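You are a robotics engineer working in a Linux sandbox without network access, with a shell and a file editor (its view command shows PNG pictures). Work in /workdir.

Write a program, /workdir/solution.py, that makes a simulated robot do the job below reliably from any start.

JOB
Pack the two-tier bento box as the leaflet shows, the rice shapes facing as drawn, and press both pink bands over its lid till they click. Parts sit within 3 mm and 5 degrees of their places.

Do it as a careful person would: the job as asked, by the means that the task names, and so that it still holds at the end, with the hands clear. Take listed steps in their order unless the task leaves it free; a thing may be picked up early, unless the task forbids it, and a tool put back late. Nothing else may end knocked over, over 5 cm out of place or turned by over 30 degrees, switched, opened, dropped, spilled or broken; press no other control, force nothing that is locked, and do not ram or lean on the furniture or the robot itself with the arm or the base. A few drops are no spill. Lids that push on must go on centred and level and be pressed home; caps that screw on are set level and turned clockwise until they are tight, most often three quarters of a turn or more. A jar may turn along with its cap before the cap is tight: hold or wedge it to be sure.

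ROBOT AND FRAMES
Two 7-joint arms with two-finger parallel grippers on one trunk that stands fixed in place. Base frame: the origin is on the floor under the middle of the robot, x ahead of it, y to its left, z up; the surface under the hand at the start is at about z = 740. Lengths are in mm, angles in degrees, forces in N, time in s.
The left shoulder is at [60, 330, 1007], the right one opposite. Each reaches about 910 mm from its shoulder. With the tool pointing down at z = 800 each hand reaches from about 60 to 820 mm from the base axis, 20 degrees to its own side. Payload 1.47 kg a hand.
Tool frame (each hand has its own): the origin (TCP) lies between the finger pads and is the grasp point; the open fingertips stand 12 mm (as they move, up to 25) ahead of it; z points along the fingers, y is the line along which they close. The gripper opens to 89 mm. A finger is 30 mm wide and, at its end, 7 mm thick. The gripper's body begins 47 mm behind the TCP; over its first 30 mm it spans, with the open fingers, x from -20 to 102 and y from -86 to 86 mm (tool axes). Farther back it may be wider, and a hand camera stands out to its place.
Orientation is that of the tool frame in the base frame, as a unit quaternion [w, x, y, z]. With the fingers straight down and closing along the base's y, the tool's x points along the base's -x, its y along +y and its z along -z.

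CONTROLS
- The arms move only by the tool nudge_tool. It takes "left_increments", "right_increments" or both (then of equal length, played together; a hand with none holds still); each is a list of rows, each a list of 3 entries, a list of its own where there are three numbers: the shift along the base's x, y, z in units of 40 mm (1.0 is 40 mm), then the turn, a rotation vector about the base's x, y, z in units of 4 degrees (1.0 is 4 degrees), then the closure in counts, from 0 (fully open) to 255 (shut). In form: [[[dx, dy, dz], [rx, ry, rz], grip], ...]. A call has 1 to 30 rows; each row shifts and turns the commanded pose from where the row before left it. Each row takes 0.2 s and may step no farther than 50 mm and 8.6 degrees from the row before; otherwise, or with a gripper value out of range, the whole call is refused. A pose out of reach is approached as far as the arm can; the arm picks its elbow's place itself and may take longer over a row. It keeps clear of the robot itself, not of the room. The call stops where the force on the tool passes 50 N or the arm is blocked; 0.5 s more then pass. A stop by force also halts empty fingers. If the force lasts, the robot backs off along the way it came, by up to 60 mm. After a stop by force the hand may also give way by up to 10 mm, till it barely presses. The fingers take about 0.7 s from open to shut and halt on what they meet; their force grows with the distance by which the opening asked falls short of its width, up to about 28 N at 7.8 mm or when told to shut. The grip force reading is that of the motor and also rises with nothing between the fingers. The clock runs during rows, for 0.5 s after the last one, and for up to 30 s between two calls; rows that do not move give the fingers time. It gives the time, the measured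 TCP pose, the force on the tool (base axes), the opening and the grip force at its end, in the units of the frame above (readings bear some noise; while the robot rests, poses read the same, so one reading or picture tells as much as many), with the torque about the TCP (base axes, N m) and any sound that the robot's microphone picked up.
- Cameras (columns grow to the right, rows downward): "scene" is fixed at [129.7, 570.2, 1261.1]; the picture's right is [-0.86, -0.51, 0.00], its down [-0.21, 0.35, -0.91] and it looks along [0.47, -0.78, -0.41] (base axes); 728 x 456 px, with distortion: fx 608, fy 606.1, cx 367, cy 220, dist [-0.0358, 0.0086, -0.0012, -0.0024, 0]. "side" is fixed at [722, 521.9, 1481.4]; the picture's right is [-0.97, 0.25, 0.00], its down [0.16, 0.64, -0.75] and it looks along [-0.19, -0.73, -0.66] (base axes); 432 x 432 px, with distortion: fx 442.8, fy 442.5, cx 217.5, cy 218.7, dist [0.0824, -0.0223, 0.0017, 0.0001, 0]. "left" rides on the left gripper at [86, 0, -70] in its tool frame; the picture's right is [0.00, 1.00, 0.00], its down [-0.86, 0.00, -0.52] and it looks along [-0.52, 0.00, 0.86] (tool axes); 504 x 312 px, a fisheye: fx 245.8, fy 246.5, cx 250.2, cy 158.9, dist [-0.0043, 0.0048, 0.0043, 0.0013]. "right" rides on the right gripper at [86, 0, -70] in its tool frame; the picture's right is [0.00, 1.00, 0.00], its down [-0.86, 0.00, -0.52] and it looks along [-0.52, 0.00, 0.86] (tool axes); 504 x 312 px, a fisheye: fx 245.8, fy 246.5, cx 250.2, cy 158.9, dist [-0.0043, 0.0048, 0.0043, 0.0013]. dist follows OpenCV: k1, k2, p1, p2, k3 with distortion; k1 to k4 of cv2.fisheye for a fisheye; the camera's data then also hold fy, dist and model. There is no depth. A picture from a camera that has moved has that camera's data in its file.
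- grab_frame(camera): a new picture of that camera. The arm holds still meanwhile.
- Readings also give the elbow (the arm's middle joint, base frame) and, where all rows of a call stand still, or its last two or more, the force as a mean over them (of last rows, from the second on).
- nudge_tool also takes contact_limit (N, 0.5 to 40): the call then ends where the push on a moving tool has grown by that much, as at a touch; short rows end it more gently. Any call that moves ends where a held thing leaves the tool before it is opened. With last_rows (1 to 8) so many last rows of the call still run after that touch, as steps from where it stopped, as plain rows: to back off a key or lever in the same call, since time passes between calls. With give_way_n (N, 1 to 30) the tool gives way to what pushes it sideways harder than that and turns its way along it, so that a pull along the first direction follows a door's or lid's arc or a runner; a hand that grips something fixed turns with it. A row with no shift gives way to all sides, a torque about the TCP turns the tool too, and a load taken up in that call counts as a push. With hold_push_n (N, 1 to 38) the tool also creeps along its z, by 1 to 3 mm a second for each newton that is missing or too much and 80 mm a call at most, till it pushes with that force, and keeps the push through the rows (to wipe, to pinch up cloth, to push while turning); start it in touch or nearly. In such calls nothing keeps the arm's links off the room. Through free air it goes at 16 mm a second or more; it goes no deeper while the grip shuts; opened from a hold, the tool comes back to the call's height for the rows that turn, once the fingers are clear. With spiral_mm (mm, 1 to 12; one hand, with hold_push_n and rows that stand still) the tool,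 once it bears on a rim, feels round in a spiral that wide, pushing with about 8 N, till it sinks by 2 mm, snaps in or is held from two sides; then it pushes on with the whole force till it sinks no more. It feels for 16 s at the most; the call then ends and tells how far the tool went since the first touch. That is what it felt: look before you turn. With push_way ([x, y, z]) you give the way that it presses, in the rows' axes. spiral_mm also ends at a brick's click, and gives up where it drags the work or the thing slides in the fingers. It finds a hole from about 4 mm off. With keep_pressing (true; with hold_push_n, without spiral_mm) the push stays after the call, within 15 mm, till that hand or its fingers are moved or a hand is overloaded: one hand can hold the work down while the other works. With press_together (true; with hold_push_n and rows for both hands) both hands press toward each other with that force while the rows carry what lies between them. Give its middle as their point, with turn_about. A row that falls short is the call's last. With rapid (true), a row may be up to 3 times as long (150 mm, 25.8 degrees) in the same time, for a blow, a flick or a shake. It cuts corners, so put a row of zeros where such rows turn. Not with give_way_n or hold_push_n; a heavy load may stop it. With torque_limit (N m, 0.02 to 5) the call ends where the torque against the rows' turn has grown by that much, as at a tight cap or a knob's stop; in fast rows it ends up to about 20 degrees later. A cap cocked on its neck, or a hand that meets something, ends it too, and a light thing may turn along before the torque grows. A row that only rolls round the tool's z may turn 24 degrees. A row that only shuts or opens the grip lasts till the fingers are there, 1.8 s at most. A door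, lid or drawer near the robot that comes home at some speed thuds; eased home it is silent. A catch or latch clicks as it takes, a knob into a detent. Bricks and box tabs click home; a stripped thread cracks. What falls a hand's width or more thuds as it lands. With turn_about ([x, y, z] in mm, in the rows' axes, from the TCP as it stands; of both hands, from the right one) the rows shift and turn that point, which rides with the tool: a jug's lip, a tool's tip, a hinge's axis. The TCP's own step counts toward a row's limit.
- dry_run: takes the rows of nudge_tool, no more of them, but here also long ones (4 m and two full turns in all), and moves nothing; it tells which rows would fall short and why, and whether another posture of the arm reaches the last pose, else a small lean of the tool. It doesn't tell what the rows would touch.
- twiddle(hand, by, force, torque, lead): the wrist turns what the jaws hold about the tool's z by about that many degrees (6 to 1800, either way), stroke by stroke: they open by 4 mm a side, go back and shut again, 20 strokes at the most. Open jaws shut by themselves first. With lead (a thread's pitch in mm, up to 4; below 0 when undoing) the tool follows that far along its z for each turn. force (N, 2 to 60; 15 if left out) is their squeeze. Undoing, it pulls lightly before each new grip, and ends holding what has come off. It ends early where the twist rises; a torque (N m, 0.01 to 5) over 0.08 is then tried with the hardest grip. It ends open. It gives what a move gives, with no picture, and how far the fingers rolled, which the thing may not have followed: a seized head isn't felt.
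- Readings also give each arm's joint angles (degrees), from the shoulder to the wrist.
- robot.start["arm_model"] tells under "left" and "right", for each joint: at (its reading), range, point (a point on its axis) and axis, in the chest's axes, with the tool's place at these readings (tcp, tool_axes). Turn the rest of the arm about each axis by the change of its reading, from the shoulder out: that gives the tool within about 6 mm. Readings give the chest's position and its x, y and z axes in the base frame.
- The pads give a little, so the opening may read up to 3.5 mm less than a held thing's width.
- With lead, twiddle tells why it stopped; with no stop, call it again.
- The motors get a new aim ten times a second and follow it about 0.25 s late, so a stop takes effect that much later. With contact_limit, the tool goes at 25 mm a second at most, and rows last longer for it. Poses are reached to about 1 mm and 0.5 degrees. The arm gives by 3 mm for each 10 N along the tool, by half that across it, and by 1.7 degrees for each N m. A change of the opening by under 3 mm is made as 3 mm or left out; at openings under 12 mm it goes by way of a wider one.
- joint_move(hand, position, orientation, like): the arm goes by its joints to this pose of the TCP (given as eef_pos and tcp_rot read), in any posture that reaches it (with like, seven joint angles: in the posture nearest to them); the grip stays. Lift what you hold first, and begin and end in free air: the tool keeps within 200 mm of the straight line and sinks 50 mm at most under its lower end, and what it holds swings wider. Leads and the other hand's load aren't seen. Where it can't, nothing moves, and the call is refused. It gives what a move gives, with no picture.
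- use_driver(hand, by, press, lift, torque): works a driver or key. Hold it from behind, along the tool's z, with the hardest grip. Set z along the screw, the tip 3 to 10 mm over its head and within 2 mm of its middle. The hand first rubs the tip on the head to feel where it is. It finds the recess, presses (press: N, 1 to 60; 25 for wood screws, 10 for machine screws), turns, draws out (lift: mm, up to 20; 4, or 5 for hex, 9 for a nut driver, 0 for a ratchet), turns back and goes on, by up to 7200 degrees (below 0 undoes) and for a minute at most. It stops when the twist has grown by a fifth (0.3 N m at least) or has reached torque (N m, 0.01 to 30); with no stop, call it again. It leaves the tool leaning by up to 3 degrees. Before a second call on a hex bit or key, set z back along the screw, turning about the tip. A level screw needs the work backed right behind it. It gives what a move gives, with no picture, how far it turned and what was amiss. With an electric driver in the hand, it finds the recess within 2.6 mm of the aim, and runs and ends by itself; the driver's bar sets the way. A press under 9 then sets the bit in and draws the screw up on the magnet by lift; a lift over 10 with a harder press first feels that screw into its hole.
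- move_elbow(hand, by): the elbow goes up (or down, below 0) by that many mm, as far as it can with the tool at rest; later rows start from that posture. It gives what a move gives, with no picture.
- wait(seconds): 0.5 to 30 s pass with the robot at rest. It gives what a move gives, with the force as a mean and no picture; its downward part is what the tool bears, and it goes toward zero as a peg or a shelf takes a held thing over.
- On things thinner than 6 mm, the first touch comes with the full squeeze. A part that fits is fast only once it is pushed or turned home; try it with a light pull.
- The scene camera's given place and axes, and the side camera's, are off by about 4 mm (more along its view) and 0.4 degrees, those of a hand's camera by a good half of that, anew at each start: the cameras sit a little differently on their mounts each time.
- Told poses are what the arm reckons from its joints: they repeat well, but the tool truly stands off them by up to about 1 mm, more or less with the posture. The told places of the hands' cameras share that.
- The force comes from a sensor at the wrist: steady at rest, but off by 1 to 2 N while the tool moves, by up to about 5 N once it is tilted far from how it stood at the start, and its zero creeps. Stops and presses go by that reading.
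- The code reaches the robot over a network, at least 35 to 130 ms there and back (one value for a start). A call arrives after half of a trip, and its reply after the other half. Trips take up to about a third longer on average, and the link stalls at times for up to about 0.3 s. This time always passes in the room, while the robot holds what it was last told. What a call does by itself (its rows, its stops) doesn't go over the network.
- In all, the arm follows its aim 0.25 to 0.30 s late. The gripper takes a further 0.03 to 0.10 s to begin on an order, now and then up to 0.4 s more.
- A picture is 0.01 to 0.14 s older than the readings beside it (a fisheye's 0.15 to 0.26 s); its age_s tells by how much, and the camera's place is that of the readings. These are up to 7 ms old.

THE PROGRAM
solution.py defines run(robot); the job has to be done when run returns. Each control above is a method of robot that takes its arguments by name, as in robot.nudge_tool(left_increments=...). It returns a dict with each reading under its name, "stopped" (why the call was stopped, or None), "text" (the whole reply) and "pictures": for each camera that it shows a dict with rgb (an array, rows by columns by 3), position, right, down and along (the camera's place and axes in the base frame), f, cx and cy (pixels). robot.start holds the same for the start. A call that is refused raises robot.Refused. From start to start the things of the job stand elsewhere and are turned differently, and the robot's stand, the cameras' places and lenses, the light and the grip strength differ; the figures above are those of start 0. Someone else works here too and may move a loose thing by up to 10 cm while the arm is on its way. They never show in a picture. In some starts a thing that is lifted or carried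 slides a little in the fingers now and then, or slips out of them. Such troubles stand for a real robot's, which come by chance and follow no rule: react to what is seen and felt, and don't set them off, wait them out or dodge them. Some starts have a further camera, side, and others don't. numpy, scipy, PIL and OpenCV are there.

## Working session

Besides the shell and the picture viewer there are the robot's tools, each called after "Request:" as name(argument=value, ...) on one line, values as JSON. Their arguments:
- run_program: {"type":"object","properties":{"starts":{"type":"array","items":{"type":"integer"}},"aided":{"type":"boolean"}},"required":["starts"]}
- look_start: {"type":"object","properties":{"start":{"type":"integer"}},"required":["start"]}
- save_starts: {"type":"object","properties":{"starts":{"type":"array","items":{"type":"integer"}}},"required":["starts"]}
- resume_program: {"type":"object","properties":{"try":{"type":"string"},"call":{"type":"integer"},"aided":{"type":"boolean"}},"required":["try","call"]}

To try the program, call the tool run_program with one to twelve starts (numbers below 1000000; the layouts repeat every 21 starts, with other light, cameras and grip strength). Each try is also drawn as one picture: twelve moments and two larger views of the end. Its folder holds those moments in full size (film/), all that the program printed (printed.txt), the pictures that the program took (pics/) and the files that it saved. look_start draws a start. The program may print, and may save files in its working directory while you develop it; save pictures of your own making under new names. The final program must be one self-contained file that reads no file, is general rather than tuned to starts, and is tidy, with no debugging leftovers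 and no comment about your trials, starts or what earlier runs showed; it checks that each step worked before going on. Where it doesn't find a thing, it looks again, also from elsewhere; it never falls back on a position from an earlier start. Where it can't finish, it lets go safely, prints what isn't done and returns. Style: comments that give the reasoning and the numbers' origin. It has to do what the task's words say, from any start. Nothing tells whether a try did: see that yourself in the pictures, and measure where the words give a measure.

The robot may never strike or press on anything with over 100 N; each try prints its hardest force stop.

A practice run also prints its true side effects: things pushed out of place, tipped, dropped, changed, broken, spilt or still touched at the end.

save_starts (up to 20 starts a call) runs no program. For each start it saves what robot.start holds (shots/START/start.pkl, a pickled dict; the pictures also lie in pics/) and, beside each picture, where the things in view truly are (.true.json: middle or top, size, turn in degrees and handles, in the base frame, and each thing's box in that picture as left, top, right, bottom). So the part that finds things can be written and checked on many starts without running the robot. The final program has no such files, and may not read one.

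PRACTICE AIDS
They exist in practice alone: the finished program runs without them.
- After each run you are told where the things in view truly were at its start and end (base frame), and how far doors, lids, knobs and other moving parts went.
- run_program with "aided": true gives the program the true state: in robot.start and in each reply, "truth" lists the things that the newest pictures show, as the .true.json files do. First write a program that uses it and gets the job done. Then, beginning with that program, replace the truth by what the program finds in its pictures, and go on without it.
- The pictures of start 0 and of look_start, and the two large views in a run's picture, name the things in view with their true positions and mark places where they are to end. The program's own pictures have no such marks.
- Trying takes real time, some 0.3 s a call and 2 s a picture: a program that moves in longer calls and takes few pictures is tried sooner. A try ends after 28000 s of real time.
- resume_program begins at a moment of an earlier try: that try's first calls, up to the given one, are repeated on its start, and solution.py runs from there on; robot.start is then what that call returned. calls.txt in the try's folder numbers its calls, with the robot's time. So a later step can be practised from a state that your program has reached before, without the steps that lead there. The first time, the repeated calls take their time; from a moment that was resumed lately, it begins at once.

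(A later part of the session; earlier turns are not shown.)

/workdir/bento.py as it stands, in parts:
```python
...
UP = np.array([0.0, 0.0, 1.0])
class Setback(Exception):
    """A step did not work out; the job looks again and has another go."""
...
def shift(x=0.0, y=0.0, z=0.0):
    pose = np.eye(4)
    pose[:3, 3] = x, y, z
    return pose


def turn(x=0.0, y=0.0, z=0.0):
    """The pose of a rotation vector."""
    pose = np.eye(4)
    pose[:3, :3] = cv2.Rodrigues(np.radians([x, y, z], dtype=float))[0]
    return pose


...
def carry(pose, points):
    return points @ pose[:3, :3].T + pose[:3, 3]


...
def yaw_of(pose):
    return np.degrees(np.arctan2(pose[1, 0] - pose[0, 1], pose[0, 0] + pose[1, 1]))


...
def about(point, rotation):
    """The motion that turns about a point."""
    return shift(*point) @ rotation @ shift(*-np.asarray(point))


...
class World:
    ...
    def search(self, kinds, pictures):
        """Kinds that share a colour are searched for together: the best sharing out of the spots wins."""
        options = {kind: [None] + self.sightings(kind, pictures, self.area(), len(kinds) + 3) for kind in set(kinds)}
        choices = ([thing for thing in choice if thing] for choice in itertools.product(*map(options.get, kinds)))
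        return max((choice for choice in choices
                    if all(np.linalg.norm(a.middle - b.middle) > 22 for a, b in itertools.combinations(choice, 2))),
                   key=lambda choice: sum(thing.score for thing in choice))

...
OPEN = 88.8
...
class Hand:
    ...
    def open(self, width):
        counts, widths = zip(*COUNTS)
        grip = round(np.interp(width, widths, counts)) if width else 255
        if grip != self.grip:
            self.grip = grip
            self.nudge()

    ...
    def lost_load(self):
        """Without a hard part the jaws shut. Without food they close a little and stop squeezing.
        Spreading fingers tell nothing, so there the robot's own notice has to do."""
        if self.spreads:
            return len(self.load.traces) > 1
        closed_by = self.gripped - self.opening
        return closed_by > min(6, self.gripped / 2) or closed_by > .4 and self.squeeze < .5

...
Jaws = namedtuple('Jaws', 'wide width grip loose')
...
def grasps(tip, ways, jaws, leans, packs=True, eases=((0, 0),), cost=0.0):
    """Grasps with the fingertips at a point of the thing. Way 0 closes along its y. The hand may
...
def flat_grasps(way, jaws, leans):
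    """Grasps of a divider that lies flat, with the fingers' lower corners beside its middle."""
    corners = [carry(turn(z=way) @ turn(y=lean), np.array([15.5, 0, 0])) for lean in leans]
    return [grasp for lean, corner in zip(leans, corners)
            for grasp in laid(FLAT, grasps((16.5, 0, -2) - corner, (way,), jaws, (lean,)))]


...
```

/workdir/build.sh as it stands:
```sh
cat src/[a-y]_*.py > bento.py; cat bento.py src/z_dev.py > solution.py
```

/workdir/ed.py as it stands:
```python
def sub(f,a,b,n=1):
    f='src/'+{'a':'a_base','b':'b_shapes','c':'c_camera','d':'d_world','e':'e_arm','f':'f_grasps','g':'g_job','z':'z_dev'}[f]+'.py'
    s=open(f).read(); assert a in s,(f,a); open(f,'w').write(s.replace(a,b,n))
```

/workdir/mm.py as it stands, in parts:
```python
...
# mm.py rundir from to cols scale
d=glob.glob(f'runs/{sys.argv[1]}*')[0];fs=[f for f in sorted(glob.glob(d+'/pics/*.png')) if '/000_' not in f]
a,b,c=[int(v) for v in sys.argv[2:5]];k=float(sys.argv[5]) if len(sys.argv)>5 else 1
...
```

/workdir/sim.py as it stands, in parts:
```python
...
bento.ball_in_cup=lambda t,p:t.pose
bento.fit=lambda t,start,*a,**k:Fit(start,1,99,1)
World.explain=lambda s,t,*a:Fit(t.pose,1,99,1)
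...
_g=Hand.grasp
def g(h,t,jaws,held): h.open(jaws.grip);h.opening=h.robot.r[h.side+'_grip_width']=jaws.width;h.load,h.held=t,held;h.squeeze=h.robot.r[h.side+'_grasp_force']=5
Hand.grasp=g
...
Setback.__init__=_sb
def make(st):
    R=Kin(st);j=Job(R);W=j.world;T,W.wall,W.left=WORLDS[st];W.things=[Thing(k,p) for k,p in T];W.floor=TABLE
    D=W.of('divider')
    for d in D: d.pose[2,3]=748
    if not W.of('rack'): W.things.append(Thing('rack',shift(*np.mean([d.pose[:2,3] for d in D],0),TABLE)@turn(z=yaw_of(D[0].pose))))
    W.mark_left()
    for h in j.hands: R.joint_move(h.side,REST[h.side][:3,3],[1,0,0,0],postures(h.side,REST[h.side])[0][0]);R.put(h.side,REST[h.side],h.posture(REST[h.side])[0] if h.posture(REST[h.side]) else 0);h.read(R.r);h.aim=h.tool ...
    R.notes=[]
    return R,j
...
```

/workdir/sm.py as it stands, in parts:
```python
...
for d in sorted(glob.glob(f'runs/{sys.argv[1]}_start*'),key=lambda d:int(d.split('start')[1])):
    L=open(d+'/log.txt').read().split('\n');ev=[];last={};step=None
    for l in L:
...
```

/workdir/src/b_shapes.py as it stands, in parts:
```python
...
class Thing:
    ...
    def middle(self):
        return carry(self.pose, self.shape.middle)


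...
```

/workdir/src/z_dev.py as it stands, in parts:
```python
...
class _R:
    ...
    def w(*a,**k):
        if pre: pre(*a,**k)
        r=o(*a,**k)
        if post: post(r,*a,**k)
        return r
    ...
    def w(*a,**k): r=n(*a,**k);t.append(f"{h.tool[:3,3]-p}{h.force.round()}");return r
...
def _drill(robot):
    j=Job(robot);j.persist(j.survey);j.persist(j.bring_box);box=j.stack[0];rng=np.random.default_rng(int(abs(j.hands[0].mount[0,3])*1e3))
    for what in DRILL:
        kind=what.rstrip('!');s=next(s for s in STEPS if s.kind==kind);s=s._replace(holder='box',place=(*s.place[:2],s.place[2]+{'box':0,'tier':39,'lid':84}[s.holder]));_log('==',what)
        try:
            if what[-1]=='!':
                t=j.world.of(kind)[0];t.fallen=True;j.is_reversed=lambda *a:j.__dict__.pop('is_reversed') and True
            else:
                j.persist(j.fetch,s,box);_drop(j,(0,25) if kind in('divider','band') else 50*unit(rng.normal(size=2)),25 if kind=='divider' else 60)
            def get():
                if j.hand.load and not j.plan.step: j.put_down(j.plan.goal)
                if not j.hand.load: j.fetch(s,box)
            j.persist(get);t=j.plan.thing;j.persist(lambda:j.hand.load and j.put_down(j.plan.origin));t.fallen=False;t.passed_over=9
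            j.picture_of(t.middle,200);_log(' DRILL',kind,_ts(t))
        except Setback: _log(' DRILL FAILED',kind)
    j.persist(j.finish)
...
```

```bash
cd /workdir && cat > p15.py <<'EOF'
from ed import sub
sub('f','''def flat_grasps(way, jaws, leans):
    """Grasps of a divider that lies flat, with the fingers' lower corners beside its middle."""''','''def flat_grasps(level, way, jaws, leans):
    """Grasps of a divider that lies flat, with the fingers' lower corners so far from its foot."""''')
sub('f',"grasps((16.5, 0, -2) - corner","grasps((level, 0, -2) - corner")
sub('f',"flat_grasps(0, Jaws(OPEN, 87, 0, OPEN), (35, 45, 55)) + flat_grasps(90, Jaws(45, 33, 0, 42), (0, 20, 45)),","flat_grasps(25, 0, Jaws(OPEN, 87, 0, OPEN), (52, 56))\n    + flat_grasps(16.5, 90, Jaws(45, 33, 0, 42), (0, 20, 45)),")
sub('g',"""            rocked = about(carry(tool, np.array([0, jaws.wide / 2, 12])), turn(*5 * np.cross(UP, tool[:3, 1]))) @ tool
            pushed = shift(*-3 * tool[:2, 1])
""","""            first_tip, pushed = carry(tool, np.array([0, jaws.wide / 2, 12])), shift(*-3 * tool[:2, 1])
            rocked = shift(z=.5) @ about(first_tip, turn(*5 * np.cross(UP, tool[:3, 1]))) @ tool
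""")
sub('g','''        if (not hand.load or hand.lost_load()) and abs(hand.opening - self.plan.jaws.width) < 8:
            hand.open(self.plan.jaws.loose)
''','')
sub('g','''            raise Setback(f'the {thing.kind} has slipped out')''','''            self.hand.open(self.plan.jaws.loose)
            raise Setback(f'the {thing.kind} has slipped out')''')
sub('e','''            raise Setback(f'the jaws missed''','''            self.open(jaws.wide)
            raise Setback(f'the jaws missed''')
sub('g',"(15, 50, 3)","(15, 20, 3)")
EOF
python p15.py; sh build.sh; sed -i 's/,1,99,1)/,1,99,1,1)/' sim.py; sed -i 's/h.load,h.held=t,held;/h.load,h.held,h.gripped=t,held,jaws.width;/; s/^def make(st)/wrapm(Hand,"swing",lambda h,j,t:h.load and (t@h.held)[2,3]>TABLE+(135 if h.load.kind not in("box","tier","band","lid") else 99 if h.load.kind in("box","tier") else 185) and OUT.append(f"[{h.load.kind[:4]}^{(t@h.held)[2,3]-TABLE:.0f}]"))\ndef make(st)/' sim.py; time OMP_NUM_THREADS=1 timeout 575 python sim.py 0 2 3 5 6 9 12 13 14 18 19 20 2>&1 | cut -c1-300
```

```text
0 847s real38 box [340. -40.] *BOXR0/0 [box^115] [box^114] [divi^156] ROOM *BANDR0/0 ROOM *BANDR0/0 [cup^139] [cup^144] [cup^136] *MEATR15/15 *FISHR45/45 *POTR24/24 []
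2 823s real54 box [340. -40.] *BOXR0/0 *TRIAR24/24 [divi^168] [cup^143] [cup^138] [cup^147] *MEATR33/33 *FISHR22/0 *POTR29/42 []
3 794s real31 box [340. -40.] *BOXR0/0 [box^115] [box^137] [box^120] [tria^148] [tria^139] *HEARR31/30 [tier^134] [tier^153] [divi^162] *TOMAR24/24 *ROLLR45/45 [pot^142] []
5 831s real38 box [320. -60.] *BOXR0/0 [box^115] [box^126] [box^100] *HEARR26/45 *TOMAR15/15 *ROLLR15/15 *ROLLR23/30 []
6 799s real39 box [340. -40.] *BOXR0/0 [box^115] [box^119] [box^100] *HEARR0/0 [tier^132] [tier^153] [divi^159] [cup^149] *MEATR33/33 *TOMAR24/24 *FISHR15/15 []
12 805s real36 box [340. -40.] *BOXR0/0 [tier^112] [divi^146] *CUPR12/33 [cup^148] [cup^155] [cup^150] [cup^148] *ROLLR36/42 *POTR24/24 []
9 883s real59 box [300.  22.] *BOXR0/0 [box^125] [box^108] [divi^139] *HEARR15/15 [tier^127] [cup^149] *TOMAR15/15 *ROLLR15/15 *POTR33/33 *POTR49/33 []
13 796s real31 box [340. -38.] *BOXR0/0 [box^115] [box^119] [box^100] [tria^136] [tier^124] [tier^153] [cup^138] [cup^137] *MEATR33/33 *TOMAR33/33 [fish^145] *POTR15/15 []
14 829s real26 box [340. -38.] *BOXR0/0 *HEARR12/15 [divi^136] *CUPR13/15 [cup^136] *MEATR24/24 *TOMAR33/33 *POTR15/15 []
19 774s real20 box [300. 102.] *BOXR0/0 [tier^112] [cup^138] [cup^137] *MEATR24/24 [toma^157] [toma^147] *ROLLR15/15 []
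18 780s real34 box [340. -38.] *BOXR0/0 [box^115] [box^119] [box^100] [tier^126] [tier^133] [divi^146] [cup^139] [cup^165] [cup^156] [meat^145] *TOMAR24/24 *ROLLR45/30 [roll^205] *FISHR15/15 []
20 831s real21 box [340. -38.] *BOXR0/0 [box^115] [box^119] [box^100] *HEARR0/0 *HEARR13/33 [roll^152] [roll^138] *FISHR18/0 *POTR24/24 []
real	3m39.189s
user	7m4.052s
sys	0m0.738s
```

```bash
cd /workdir && python - <<'EOF'
from ed import sub
sub('e',"for i, (aside, up) in itertools.product((1, 3), ((0, 25), (0, 70), (-90, 5), (90, 5), (-180, 5), (180, 5))):","ways = (0, 20), (0, 70), (-100, 5), (100, 5), (-190, 15), (190, 15)\n        for i, (aside, up) in itertools.product(range(4), ways):")
sub('e',"between = np.linspace(start, end, 5)","between = np.linspace(start, end, 4)")
sub('e',"tools[-1, :3, 3], 5)","tools[-1, :3, 3], 4)")
EOF
sh build.sh; python - <<'EOF'
import pickle,numpy as np
from bento import *
W=pickle.load(open('worlds.pkl','rb'))
for s in(3,13): print([(k,p[:2,3].round().tolist(),round(yaw_of(p))) for k,p in W[s][0] if k in('box','tier','band','rack')],W[s][2])
EOF
time OMP_NUM_THREADS=1 timeout 575 python sim.py 0 3 5 6 9 13 18 20 2>&1 | sed 's/\*[A-Z]*[0-9]*\/[0-9]* //g' | cut -c1-200
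```

```text
[('box', [676.0, -137.0], 92), ('tier', [780.0, 109.0], 75), ('band', [504.0, -138.0], 116), ('band', [521.0, -51.0], 68), ('rack', [636.0, 78.0], 87)] 243.09592607042066
[('box', [669.0, -126.0], 90), ('tier', [739.0, 124.0], 128), ('band', [507.0, -139.0], 94), ('band', [533.0, -82.0], 95), ('rack', [559.0, 109.0], 119)] 243.83807130783907
3 798s real29 box [340. -40.] [tria^148] [tria^139] [tier^122] [tier^133] [divi^162] [fish^145] [pot^142] []
0 849s real34 box [340. -40.] [divi^156] ROOM ROOM []
5 829s real36 box [320. -60.] [cup^140] [cup^142] []
6 799s real36 box [340. -40.] [box^115] [box^119] [box^100] [divi^159] [cup^136] [meat^136] []
13 796s real30 box [340. -38.] [box^115] [box^119] [box^100] [cup^139] [cup^141] [fish^145] []
9 887s real54 box [300.  22.] [divi^139] [tier^127] [cup^149] [cup^137] [cup^139] [cup^137] []
18 781s real34 box [340. -38.] [box^115] [box^119] [box^100] [tier^112] [tier^133] [divi^146] [cup^139] [cup^141] [meat^144] [roll^205] []
20 834s real22 box [340. -38.] [box^115] [box^119] [box^100] [cup^137] [cup^138] []
real	2m21.996s
user	4m34.750s
sys	0m0.460s
```

```bash
cd /workdir && python - <<'EOF'
from ed import sub
sub('e',"cost += np.maximum(heights - heights[:2].max(), 0)","cost += 3 * np.maximum(heights - heights[:2].max() - 15, 0)")
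EOF
sh build.sh; time OMP_NUM_THREADS=1 timeout 575 python sim.py 6 13 18 20 2>&1 | sed 's/\*[A-Z]*[0-9]*\/[0-9]* //g' | cut -c1-200; echo "DRILL=['divider','heart!','roll!','cup','pot','triangle!','band','divider']" >> solution.py
```

```text
13 801s real34 box [340. -38.] [box^115] [box^147] [box^134] [tria^153] [cup^139] [cup^141] []
6 802s real40 box [340. -40.] [box^115] [box^147] [box^134] [divi^159] [cup^136] []
20 836s real24 box [340. -38.] [box^115] [box^147] [box^134] [cup^137] [cup^138] []
18 785s real36 box [340. -38.] [box^115] [box^146] [box^134] [divi^146] [cup^139] [cup^141] [meat^144] [roll^205] []
real	1m11.616s
user	2m14.558s
sys	0m0.216s
```

Request:
run_program(starts=[24,27,28,29], aided=true)

```text
start 24: the program ran to its end; ended at 2502 s after 1820 calls; force stops 0; side effects: none; picture: runs/039_start24/film.png
truly, at the start (base frame, mm): bento box middle [676.0, -135.0, 763.0], turned -87.0 degrees; upper bento tier middle [780.0, 110.0, 766.0], turned 76.0 degrees; bento lid middle [801.0, -112.0, 760.0], turned -91.0 degrees; green divider middle [638.0, 138.0, 764.0], turned -93.0 degrees; green divider middle [636.0, 98.0, 764.0], turned -93.0 degrees; green divider middle [634.0, 59.0, 764.0], turned -93.0 degrees; green divider middle [631.0, 19.0, 764.0], turned -93.0 degrees; heart onigiri middle [540.0, 45.0, 753.0], turned 98.0 degrees; heart onigiri middle [541.0, -456.0, 757.0], turned 68.0 degrees; triangle onigiri middle [726.0, -407.0, 762.0], turned -72.0 degrees; orange food cup middle [821.0, -276.0, 759.0], turned 4.0 degrees; omelette roll middle [904.0, -427.0, 753.0], turned -92.0 degrees; orange food cup middle [456.0, -238.0, 750.0], turned -133.0 degrees; omelette roll middle [639.0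, -435.0, 762.0], turned 21.0 degrees; cherry tomato middle [458.0, -423.0, 752.0], turned -133.0 degrees; meatball middle [389.0, -328.0, 752.0], turned 121.0 degrees
truly, at the end (base frame, mm): 
end 2502s calls 1820 pics 352 real 2193

start 27: the program crashed; ended at 3284 s after 1524 calls; force stops 0; side effects: none; picture: runs/039_start27/film.png
truly, at the start (base frame, mm): bento box middle [667.0, -130.0, 763.0], turned -92.0 degrees; upper bento tier middle [771.0, 99.0, 766.0], turned -105.0 degrees; bento lid middle [800.0, -125.0, 760.0], turned -92.0 degrees; green divider middle [579.0, 146.0, 764.0], turned -60.0 degrees; green divider middle [599.0, 111.0, 764.0], turned -60.0 degrees; green divider middle [619.0, 77.0, 764.0], turned -60.0 degrees; green divider middle [640.0, 42.0, 764.0], turned -60.0 degrees; heart onigiri middle [732.0, -265.0, 762.0], turned 75.0 degrees; heart onigiri middle [501.0, -36.0, 753.0], turned -156.0 degrees; triangle onigiri middle [385.0, -340.0, 753.0], turned 18.0 degrees; orange food cup middle [455.0, -381.0, 750.0], turned -47.0 degrees; omelette roll middle [687.0, -415.0, 762.0], turned 96.0 degrees; orange food cup middle [621.0, -263.0, 759.0], turned -133.0 degrees; omelette roll middle [577.0, -389.0, 762.0], turned -60.0 degrees; cherry tomato middle [592.0, -468.0, 752.0], turned 47.0 degrees; meatball middle [884.0, -387.0, 752.0], turned -175.0 degrees
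truly, at the end (base frame, mm): bento box middle [340.0, -37.0, 763.0], turned -90.0 degrees; upper bento tier middle [771.0, 99.0, 766.0], turned -105.0 degrees; bento lid middle [800.0, -125.0, 760.0], turned -92.0 degrees; green divider middle [579.0, 146.0, 764.0], turned -60.0 degrees; green divider middle [321.0, -237.0, 756.0], turned 45.0 degrees; green divider middle [619.0, 77.0, 764.0], turned -60.0 degrees; green divider middle [640.0, 42.0, 764.0], turned -60.0 degrees; heart onigiri middle [660.0, -145.0, 755.0], turned 0.0 degrees; heart onigiri middle [500.0, 2.0, 753.0], turned -180.0 degrees; triangle onigiri middle [420.0, -295.0, 753.0], turned 161.0 degrees; orange food cup middle [455.0, -381.0, 750.0], turned -47.0 degrees; omelette roll middle [687.0, -415.0, 762.0], turned 96.0 degrees; orange food cup middle [385.0, 150.0, 750.0], turned -112.0 degrees; omelette roll middle [300.0, -358.0, 753.0], turned 108.0 degrees; cherry tomato middle [592.0, -468.0, 752.0], turned 47.0 degrees; meatball middle [884.0, -387.0, 752.0], turned -175.0 degrees

start 28: the program ran to its end; ended at 2853 s after 1894 calls; force stops 0; side effects: none; picture: runs/039_start28/film.png
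truly, at the start (base frame, mm): bento box middle [673.0, -122.0, 763.0], turned -90.0 degrees; upper bento tier middle [799.0, 117.0, 766.0], turned -92.0 degrees; bento lid middle [804.0, -128.0, 760.0], turned -89.0 degrees; green divider middle [539.0, 154.0, 764.0], turned -94.0 degrees; green divider middle [536.0, 114.0, 764.0], turned -94.0 degrees; green divider middle [533.0, 74.0, 764.0], turned -94.0 degrees; green divider middle [530.0, 34.0, 764.0], turned -94.0 degrees; heart onigiri middle [566.0, -246.0, 759.0], turned 12.0 degrees; heart onigiri middle [523.0, -448.0, 760.0], turned -132.0 degrees; triangle onigiri middle [458.0, -279.0, 753.0], turned -94.0 degrees; orange food cup middle [495.0, -150.0, 750.0], turned -86.0 degrees; omelette roll middle [569.0, -363.0, 762.0], turned 5.0 degrees; orange food cup middle [882.0, -394.0, 750.0], turned -158.0 degrees; omelette roll middle [710.0, -273.0, 762.0], turned 97.0 degrees; cherry tomato middle [669.0, -465.0, 752.0], turned 64.0 degrees; meatball middle [532.0, -313.0, 761.0], turned 160.0 degrees
truly, at the end (base frame, mm): bento box middle [320.0, -40.0, 763.0], turned 90.0 degrees; upper bento tier middle [799.0, 117.0, 766.0], turned -92.0 degrees; bento lid middle [804.0, -128.0, 760.0], turned -89.0 degrees; green divider middle [539.0, 153.0, 764.0], turned -94.0 degrees; green divider middle [536.0, 113.0, 764.0], turned -94.0 degrees; green divider middle [421.0, 140.0, 757.0], turned -90.0 degrees; green divider middle [378.0, -242.0, 742.0], turned -26.0 degrees; heart onigiri middle [620.0, -177.0, 753.0], turned 0.0 degrees; heart onigiri middle [523.0, -448.0, 760.0], turned -132.0 degrees; triangle onigiri middle [440.0, -264.0, 753.0], turned 166.0 degrees; orange food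 cup middle [517.0, -207.0, 750.0], turned -170.0 degrees; omelette roll middle [369.0, -368.0, 758.0], turned 135.0 degrees; orange food cup middle [884.0, -394.0, 750.0], turned -158.0 degrees; omelette roll middle [710.0, -273.0, 762.0], turned 97.0 degrees; cherry tomato middle [669.0, -465.0, 752.0], turned 64.0 degrees; meatball middle [532.0, -313.0, 761.0], turned 160.0 degrees
end 2853s calls 1894 pics 376 real 2477

start 29: the program ran to its end; ended at 2155 s after 1394 calls; force stops 0; side effects: none; picture: runs/039_start29/film.png
truly, at the start (base frame, mm): bento box middle [670.0, -125.0, 763.0], turned -90.0 degrees; upper bento tier middle [459.0, 60.0, 766.0], turned -60.0 degrees; bento lid middle [794.0, -114.0, 760.0], turned -92.0 degrees; green divider middle [676.0, 124.0, 764.0], turned -109.0 degrees; green divider middle [663.0, 86.0, 764.0], turned -109.0 degrees; green divider middle [651.0, 48.0, 764.0], turned -109.0 degrees; green divider middle [638.0, 10.0, 764.0], turned -109.0 degrees; heart onigiri middle [804.0, -348.0, 762.0], turned 99.0 degrees; heart onigiri middle [575.0, -244.0, 758.0], turned 88.0 degrees; triangle onigiri middle [362.0, -193.0, 753.0], turned 114.0 degrees; orange food cup middle [446.0, -462.0, 750.0], turned -22.0 degrees; omelette roll middle [606.0, -414.0, 762.0], turned 0.0 degrees; orange food cup middle [650.0, -247.0, 755.0], turned 16.0 degrees; omelette roll middle [428.0, -274.0, 753.0], turned 28.0 degrees; cherry tomato middle [743.0, -468.0, 752.0], turned 58.0 degrees; meatball middle [671.0, -394.0, 761.0], turned -16.0 degrees
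truly, at the end (base frame, mm): bento box middle [300.0, -36.0, 763.0], turned -89.0 degrees; upper bento tier middle [459.0, 60.0, 766.0], turned -60.0 degrees; bento lid middle [794.0, -114.0, 760.0], turned -92.0 degrees; green divider middle [676.0, 124.0, 764.0], turned -109.0 degrees; green divider middle [664.0, 86.0, 764.0], turned -109.0 degrees; green divider middle [332.0, 154.0, 742.0], turned 45.0 degrees; green divider middle [342.0, -317.0, 757.0], turned 46.0 degrees; heart onigiri middle [446.0, -363.0, 753.0], turned 46.0 degrees; heart onigiri middle [575.0, -244.0, 758.0], turned 88.0 degrees; triangle onigiri middle [296.0, -201.0, 753.0], turned 118.0 degrees; orange food cup middle [446.0, -462.0, 750.0], turned -21.0 degrees; omelette roll middle [361.0, -259.0, 753.0], turned -33.0 degrees; orange food cup middle [468.0, -262.0, 750.0], turned 33.0 degrees; omelette roll middle [428.0, -274.0, 753.0], turned 28.0 degrees; cherry tomato middle [743.0, -468.0, 752.0], turned 58.0 degrees; meatball middle [671.0, -394.0, 761.0], turned -16.0 degrees
end 2154s calls 1392 pics 219 real 2192
```

```bash
cd /workdir; cat > dr.py <<'EOF'
# dr.py RUN [kind-regex] [chars]: drills, one line each
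import sys,glob,re,itertools
for d in sorted(glob.glob(f'runs/{sys.argv[1]}*')):
    rows=[]
    for l in open(d+'/log.txt'):
        t=l.split('s ')[0]
        if m:=re.search(r'== (.*)',l): rows.append([f"{d.split('start')[1]} {m[1]} @{t}:"])
        if not rows: continue
        r=rows[-1];tt=re.search(r'true .* t(\d+)',l);tt='/'+tt[1] if tt else ''
        if m:=re.search(r'locate ([a-z ]+) .*? t(\d+)',l): r.append(('' if m[1] in r[0] else m[1][:3])+f"L{m[2]}{tt}")
        if m:=re.search(r'REVERSED .*(True|False) (\[.*?\])',l): r.append('R'+m[1][0])
        if m:=re.search(r'take .* t(\d+).*\[ *([\d.]+)',l): r.append(f"k{m[1]}"+'E'*(m[2]=='88.8'))
        if m:=re.search(r'release .* t(\d+)',l): r.append(f"p{m[1]}")
        if m:=re.search(r'SETBACK (.*?)( m\d|\()',l): r.append('['+re.sub(r'the |divider|heart|roll|cup|pot|triangle|band|is |hand ','',m[1]).strip()[:14]+']')
        for w in('FORCED','DRAG','DRILL FAILED'):
            if w in l: r.append(w.split()[-1][:4])
        if re.search('DRILL [a-z]',l): r.append('OK'+tt)
    for r in rows:
        if re.search(sys.argv[2] if sys.argv[2:] else '',r[0]):
            s=re.sub(r'( .{6,}?)\1+',lambda m:f' ({m[1]} )x{len(m[0])//len(m[1])}',' '.join(r));n=int(sys.argv[3]) if sys.argv[3:] else 200
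            print(s if len(s)<n else s[:n-20]+' ... '+s[-15:])
EOF
python dr.py 039 '' 190
```

```text
24 divider @116: L0/0 k0 FORC [has slipped ou] L90/90 k52E p179 L90/90 k0 p90 L90/90 k52E p0 L0/0 k0 p0 OK/0
24 heart! @339: L154/24 [no can take] L0/0 k0 p0 OK/0
24 roll! @400: L180/0 k57 p89 RF L89/90 k32 p15 RT L180/180 k57 p90 RF L90/90 k33 p15 RF L0/0 k15 p0 [no can take] L0/0 k0 p0 OK/0
24 cup @754: L0/0 k36 FORC [has slipped ou] L180/180 [no can take] L0/0 k36 p0 OK/0
24 pot @907: L0 k0 FORC [has slipped ou] ( [not to be seen] )x10 FAIL
24 triangle! @1688: L180/0 k57 p90 RF L90/90 k33 p15 RT L180/180 k57 p90 RF L90/90 k33 p14 RF L0/0 k0 p0 OK/0
24 band @1984: L0 k0 FORC [has slipped ou] L90 k35 ( p0 L90 k0 p89 L89 k34 )x2 p0 [no can take] L0 k0 p0 OK
24 divider @2326: L0 k0 FORC [has slipped ou] L90 k0 p90 L90 k52E p179 L179 k0 p180 OK
27 divider @122: L0/0 k0 FORC [has slipped ou] L90/90 k0 p90 L90/90 k52E p0 L0/0 k0 p0 OK/0
27 heart! @303: L180/0 k33 p89 RF L90/90 k38 p90 RF L90/90 k48 p89 RF L90/90 k38 p90 RT L90/90 k48 p90 [no can take] ( L0/0 k0 p0 )x2 OK/0
27 roll! @704: L180/0 k57 p90 ( RF L90/90 k15 [something in w] )x2 ( RF L90/90 k15 [right did not ] )x2 RF ( L90/90 k15 [something in w] RT )x2 L90/90 k15 [right did not  ... hing in w] FAIL
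27 cup @1253: L0/0 k36 FORC [has slipped ou] L180/180 [no can take] L0/0 k36 p0 OK/0
27 pot @1381: L0 k0 [right arm stop] FAIL
27 triangle! @1405: p13 L180/0 k57 p89 RT L90/90 k45 p15 RT L180/180 RT ( rolL90/90 k15 [something in w] RT L180/180 RF )x2 rolL90/90 k21 ( [right did not ] RT L180/180 R ...  p0 RT L180/180
28 divider @120: L0/0 k25 FORC [has slipped ou] L90/90 k52E p0 L0/1 k0 p0 OK/1
28 heart! @249: L158/20 [no can take] L20/20 k20 p0 L0/0 k0 p0 OK/0
28 roll! @347: L180/0 k57 p89 RF L89/90 k24 [jaws missed] RF L89/90 k24 p89 ( RF L89/90 k14 [right arm has ] )x4 RF L89/90 k24 p90 ( RF L90/90 k15 [right arm has ] )x4 RF ...  arm has ] FAIL
28 cup @1033: L0/0 k36 FORC [has slipped ou] L180/180 [no can take] L0/0 k36 p0 OK/0
28 pot @1166: L0 k15 p0 L0 k0 FORC [has slipped ou] L0 k0 p0 OK
28 triangle! @1295: L180/0 k57 p89 RT L90/90 k33 p15 RT L180/180 k57 p89 RT L90/90 k33 p14 RF L0/0 k0 p0 OK/0
28 band @1565: L0 k0 FORC [has slipped ou] L90 k0 p90 ( L90 k35 p0 )x2 L90 k0 p90 L90 k35 p0 [no can take] ( [not to be seen] )x9 FAIL
28 divider @2655: L18/18 k18 FORC [has slipped ou] L90/90 k0 p90 L90/90 k56E p0 L0/180 k0 p0 OK/180
29 divider @119: L0/0 k0 FORC [has slipped ou] L90/90 k52E p0 L0/0 k0 p0 OK/0
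29 heart! @251: L180/0 k57 [right did not ] p90 RT L90/90 k38 p14 RT L180/180 k33 p89 RF L90/90 k48 p14 RF L0/0 k15 p0 OK/0
29 roll! @620: L180/0 k57 p90 RT L90/90 k21 p15 RT L180/180 k57 p90 RT L90/90 k21 p15 RF L0/0 k0 p0 OK/0
29 cup @914: L15/21 k15 p0 L0/0 k36 FORC [has slipped ou] L180/180 [no can take] ( [joint_move was] )x2 [right arm has ] L0/0 k49 p0 OK/0
29 pot @1079: L0 k15 p0 L0 k0 FORC [has slipped ou] L82 k58 p0 L0 k0 p0 OK
29 triangle! @1385: L180/0 k57 p89 RT L90/90 k33 p15 RT L180/180 k57 p89 RT L90/90 k33 p14 RF L0/0 k0 p0 OK/0
29 band @1648: L0 k0 FORC [has slipped ou] L80 k25 p0 L90 k0 p90 L90 k35 p0 L90 k0 p89 L89 k34 p0 [no can take] L0 k0 p0 OK
29 divider @1999: L0/0 k0 FORC [has slipped ou] L90/90 k0 p89 L89/90 [no can take] L0/0 k0 p0 OK/0
```

```bash
cd /workdir && f(){ awk -v a=$2 -v b=$3 '{t=$1+0} t>=a&&t<=b' runs/039_start$1/log.txt | grep -E "$4" | sed -E 's/ c[0-9]+//; s/\.0([], ])/\1/g; s/ +/ /g; s/ m[0-9.]+ e[0-9.]+ w[0-9.]+//; s/ err.*//' | cut -c1-${5:-120}; }; declare -f f | sed 's/039/$RUN/' > f.sh; f 27 760 860 "locate|hover|touch|release"; echo; f 28 430 560 "locate|take|free way|grip" | head -9; echo; f 24 940 1000 "FORC|locate"; f 24 2030 2150 "locate|take|release|grip|touch"; f 27 1385 1405 "\.\.|SETB" 170| head -4;  f 29 1010 1050 "SETB" 170
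```

```text
772s p69 release 300,-318,758.2 y45.2 t90.1 [-0.1 -0.1 -0.1] 2.0
791s p73 locate roll 300.7,-317.8,758.2 y45.3 t90.1 m0.55 | true [301, -331, 758] y0 t90
831s p78 locate roll 300.6,-317.7,758.1 y45.4 t90.1 m0.59 | true [301, -331, 758] y0 t90

435s p47 locate roll 299.6,-336.8,758.1 y15.1 t89.9 m0.57 | true [299, -351, 758] y180 t90
435s p47 take right 299.6,-341.9,776.3 y-90.1 t24.1 [47. 35.3 33. 42. ]
498s p52 locate roll 299,-337,758.3 y15.5 t89.9 m0.56 | true [298, -351, 758] y180 t90
498s p52 take right 299,-337.9,776.5 y-89.6 t24.1 [47. 35.3 33. 42. ]
535s p53 grip 33.2 1.7 [ 0.1 -0.3 0.6]

2064s p305 locate band 631,-108,754.8 y126.9 t90.5 m0.73 
2064s p305 take right 614.8,-15.3,781.2 y129.9 t35.7 [ 9 4 0 16]
2080s p306 grip 4.4 26.3 [-0.6 -0.7 1.4]
2091s p306 release 680.1,-138.3,739.8 y45.2 t0.1 [-0.1 -0.9 2.3] 25.8
2120s p310 locate band 628.7,-145.1,751 y6.8 t90 m0.75 
2120s p310 take right 700.3,-187.9,778.6 y-173.2 t0 [24 4 0 16]
2131s p311 grip 4.4 26 [-0.5 -0.4 1.4]
2138s p311 release 680.1,-138.1,750 y-89.8 t89.8 [-0.5 -0.4 1.3] 25.5
1405s p136 .. joint_move stopped (right hand): the arm was blocked; the commanded pose is now the measured one [([380.8, -242.8, 878.7], [-0.3, -0.1, -0.3])]
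1405s p136 SETBACK the right arm stopped on its way (stopped (right hand): the
1025s p98 SETBACK no hand can take the cup
1046s p98 SETBACK joint_move was refused: it found no way there; nothing moved
1046s p98 SETBACK joint_move was refused: it found no way there; nothing moved
1046s p98 SETBACK the right arm has no free way
```

```bash
cd /workdir; cat build.sh; wc -l src/*.py
```

```text
cat src/[a-y]_*.py > bento.py; cat bento.py src/z_dev.py > solution.py
    93 src/a_base.py
   173 src/b_shapes.py
   372 src/c_camera.py
   316 src/d_world.py
   372 src/e_arm.py
   210 src/f_grasps.py
   565 src/g_job.py
   116 src/z_dev.py
  2217 total
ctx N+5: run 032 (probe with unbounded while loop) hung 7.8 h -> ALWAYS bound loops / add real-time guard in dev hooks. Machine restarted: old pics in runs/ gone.
runs 033/034: joint_move never refuses empty-handed (but near q6~-13 may land 45deg from like); LOADED it refuses load tilt >~60deg per move or passing wrist singularity (q6=-13,|q5|=90). Dividers lean 18deg in rack. 
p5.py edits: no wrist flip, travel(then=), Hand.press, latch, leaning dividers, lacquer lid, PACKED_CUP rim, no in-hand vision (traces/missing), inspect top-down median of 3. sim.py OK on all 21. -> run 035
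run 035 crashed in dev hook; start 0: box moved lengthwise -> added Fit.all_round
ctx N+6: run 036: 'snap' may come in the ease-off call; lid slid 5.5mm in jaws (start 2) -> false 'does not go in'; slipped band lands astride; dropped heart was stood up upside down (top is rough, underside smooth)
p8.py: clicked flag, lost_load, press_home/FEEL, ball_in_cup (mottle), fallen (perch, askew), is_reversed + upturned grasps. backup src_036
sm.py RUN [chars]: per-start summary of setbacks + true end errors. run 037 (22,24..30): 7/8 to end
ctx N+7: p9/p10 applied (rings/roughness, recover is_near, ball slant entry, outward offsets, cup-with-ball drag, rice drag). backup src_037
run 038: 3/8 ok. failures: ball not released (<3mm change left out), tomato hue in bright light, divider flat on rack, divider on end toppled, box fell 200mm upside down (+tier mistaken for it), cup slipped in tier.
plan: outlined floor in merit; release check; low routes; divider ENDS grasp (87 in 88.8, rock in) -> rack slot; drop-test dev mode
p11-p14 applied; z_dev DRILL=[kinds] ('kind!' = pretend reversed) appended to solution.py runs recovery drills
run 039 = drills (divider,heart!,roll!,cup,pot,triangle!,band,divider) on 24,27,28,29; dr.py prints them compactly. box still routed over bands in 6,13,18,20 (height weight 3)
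```

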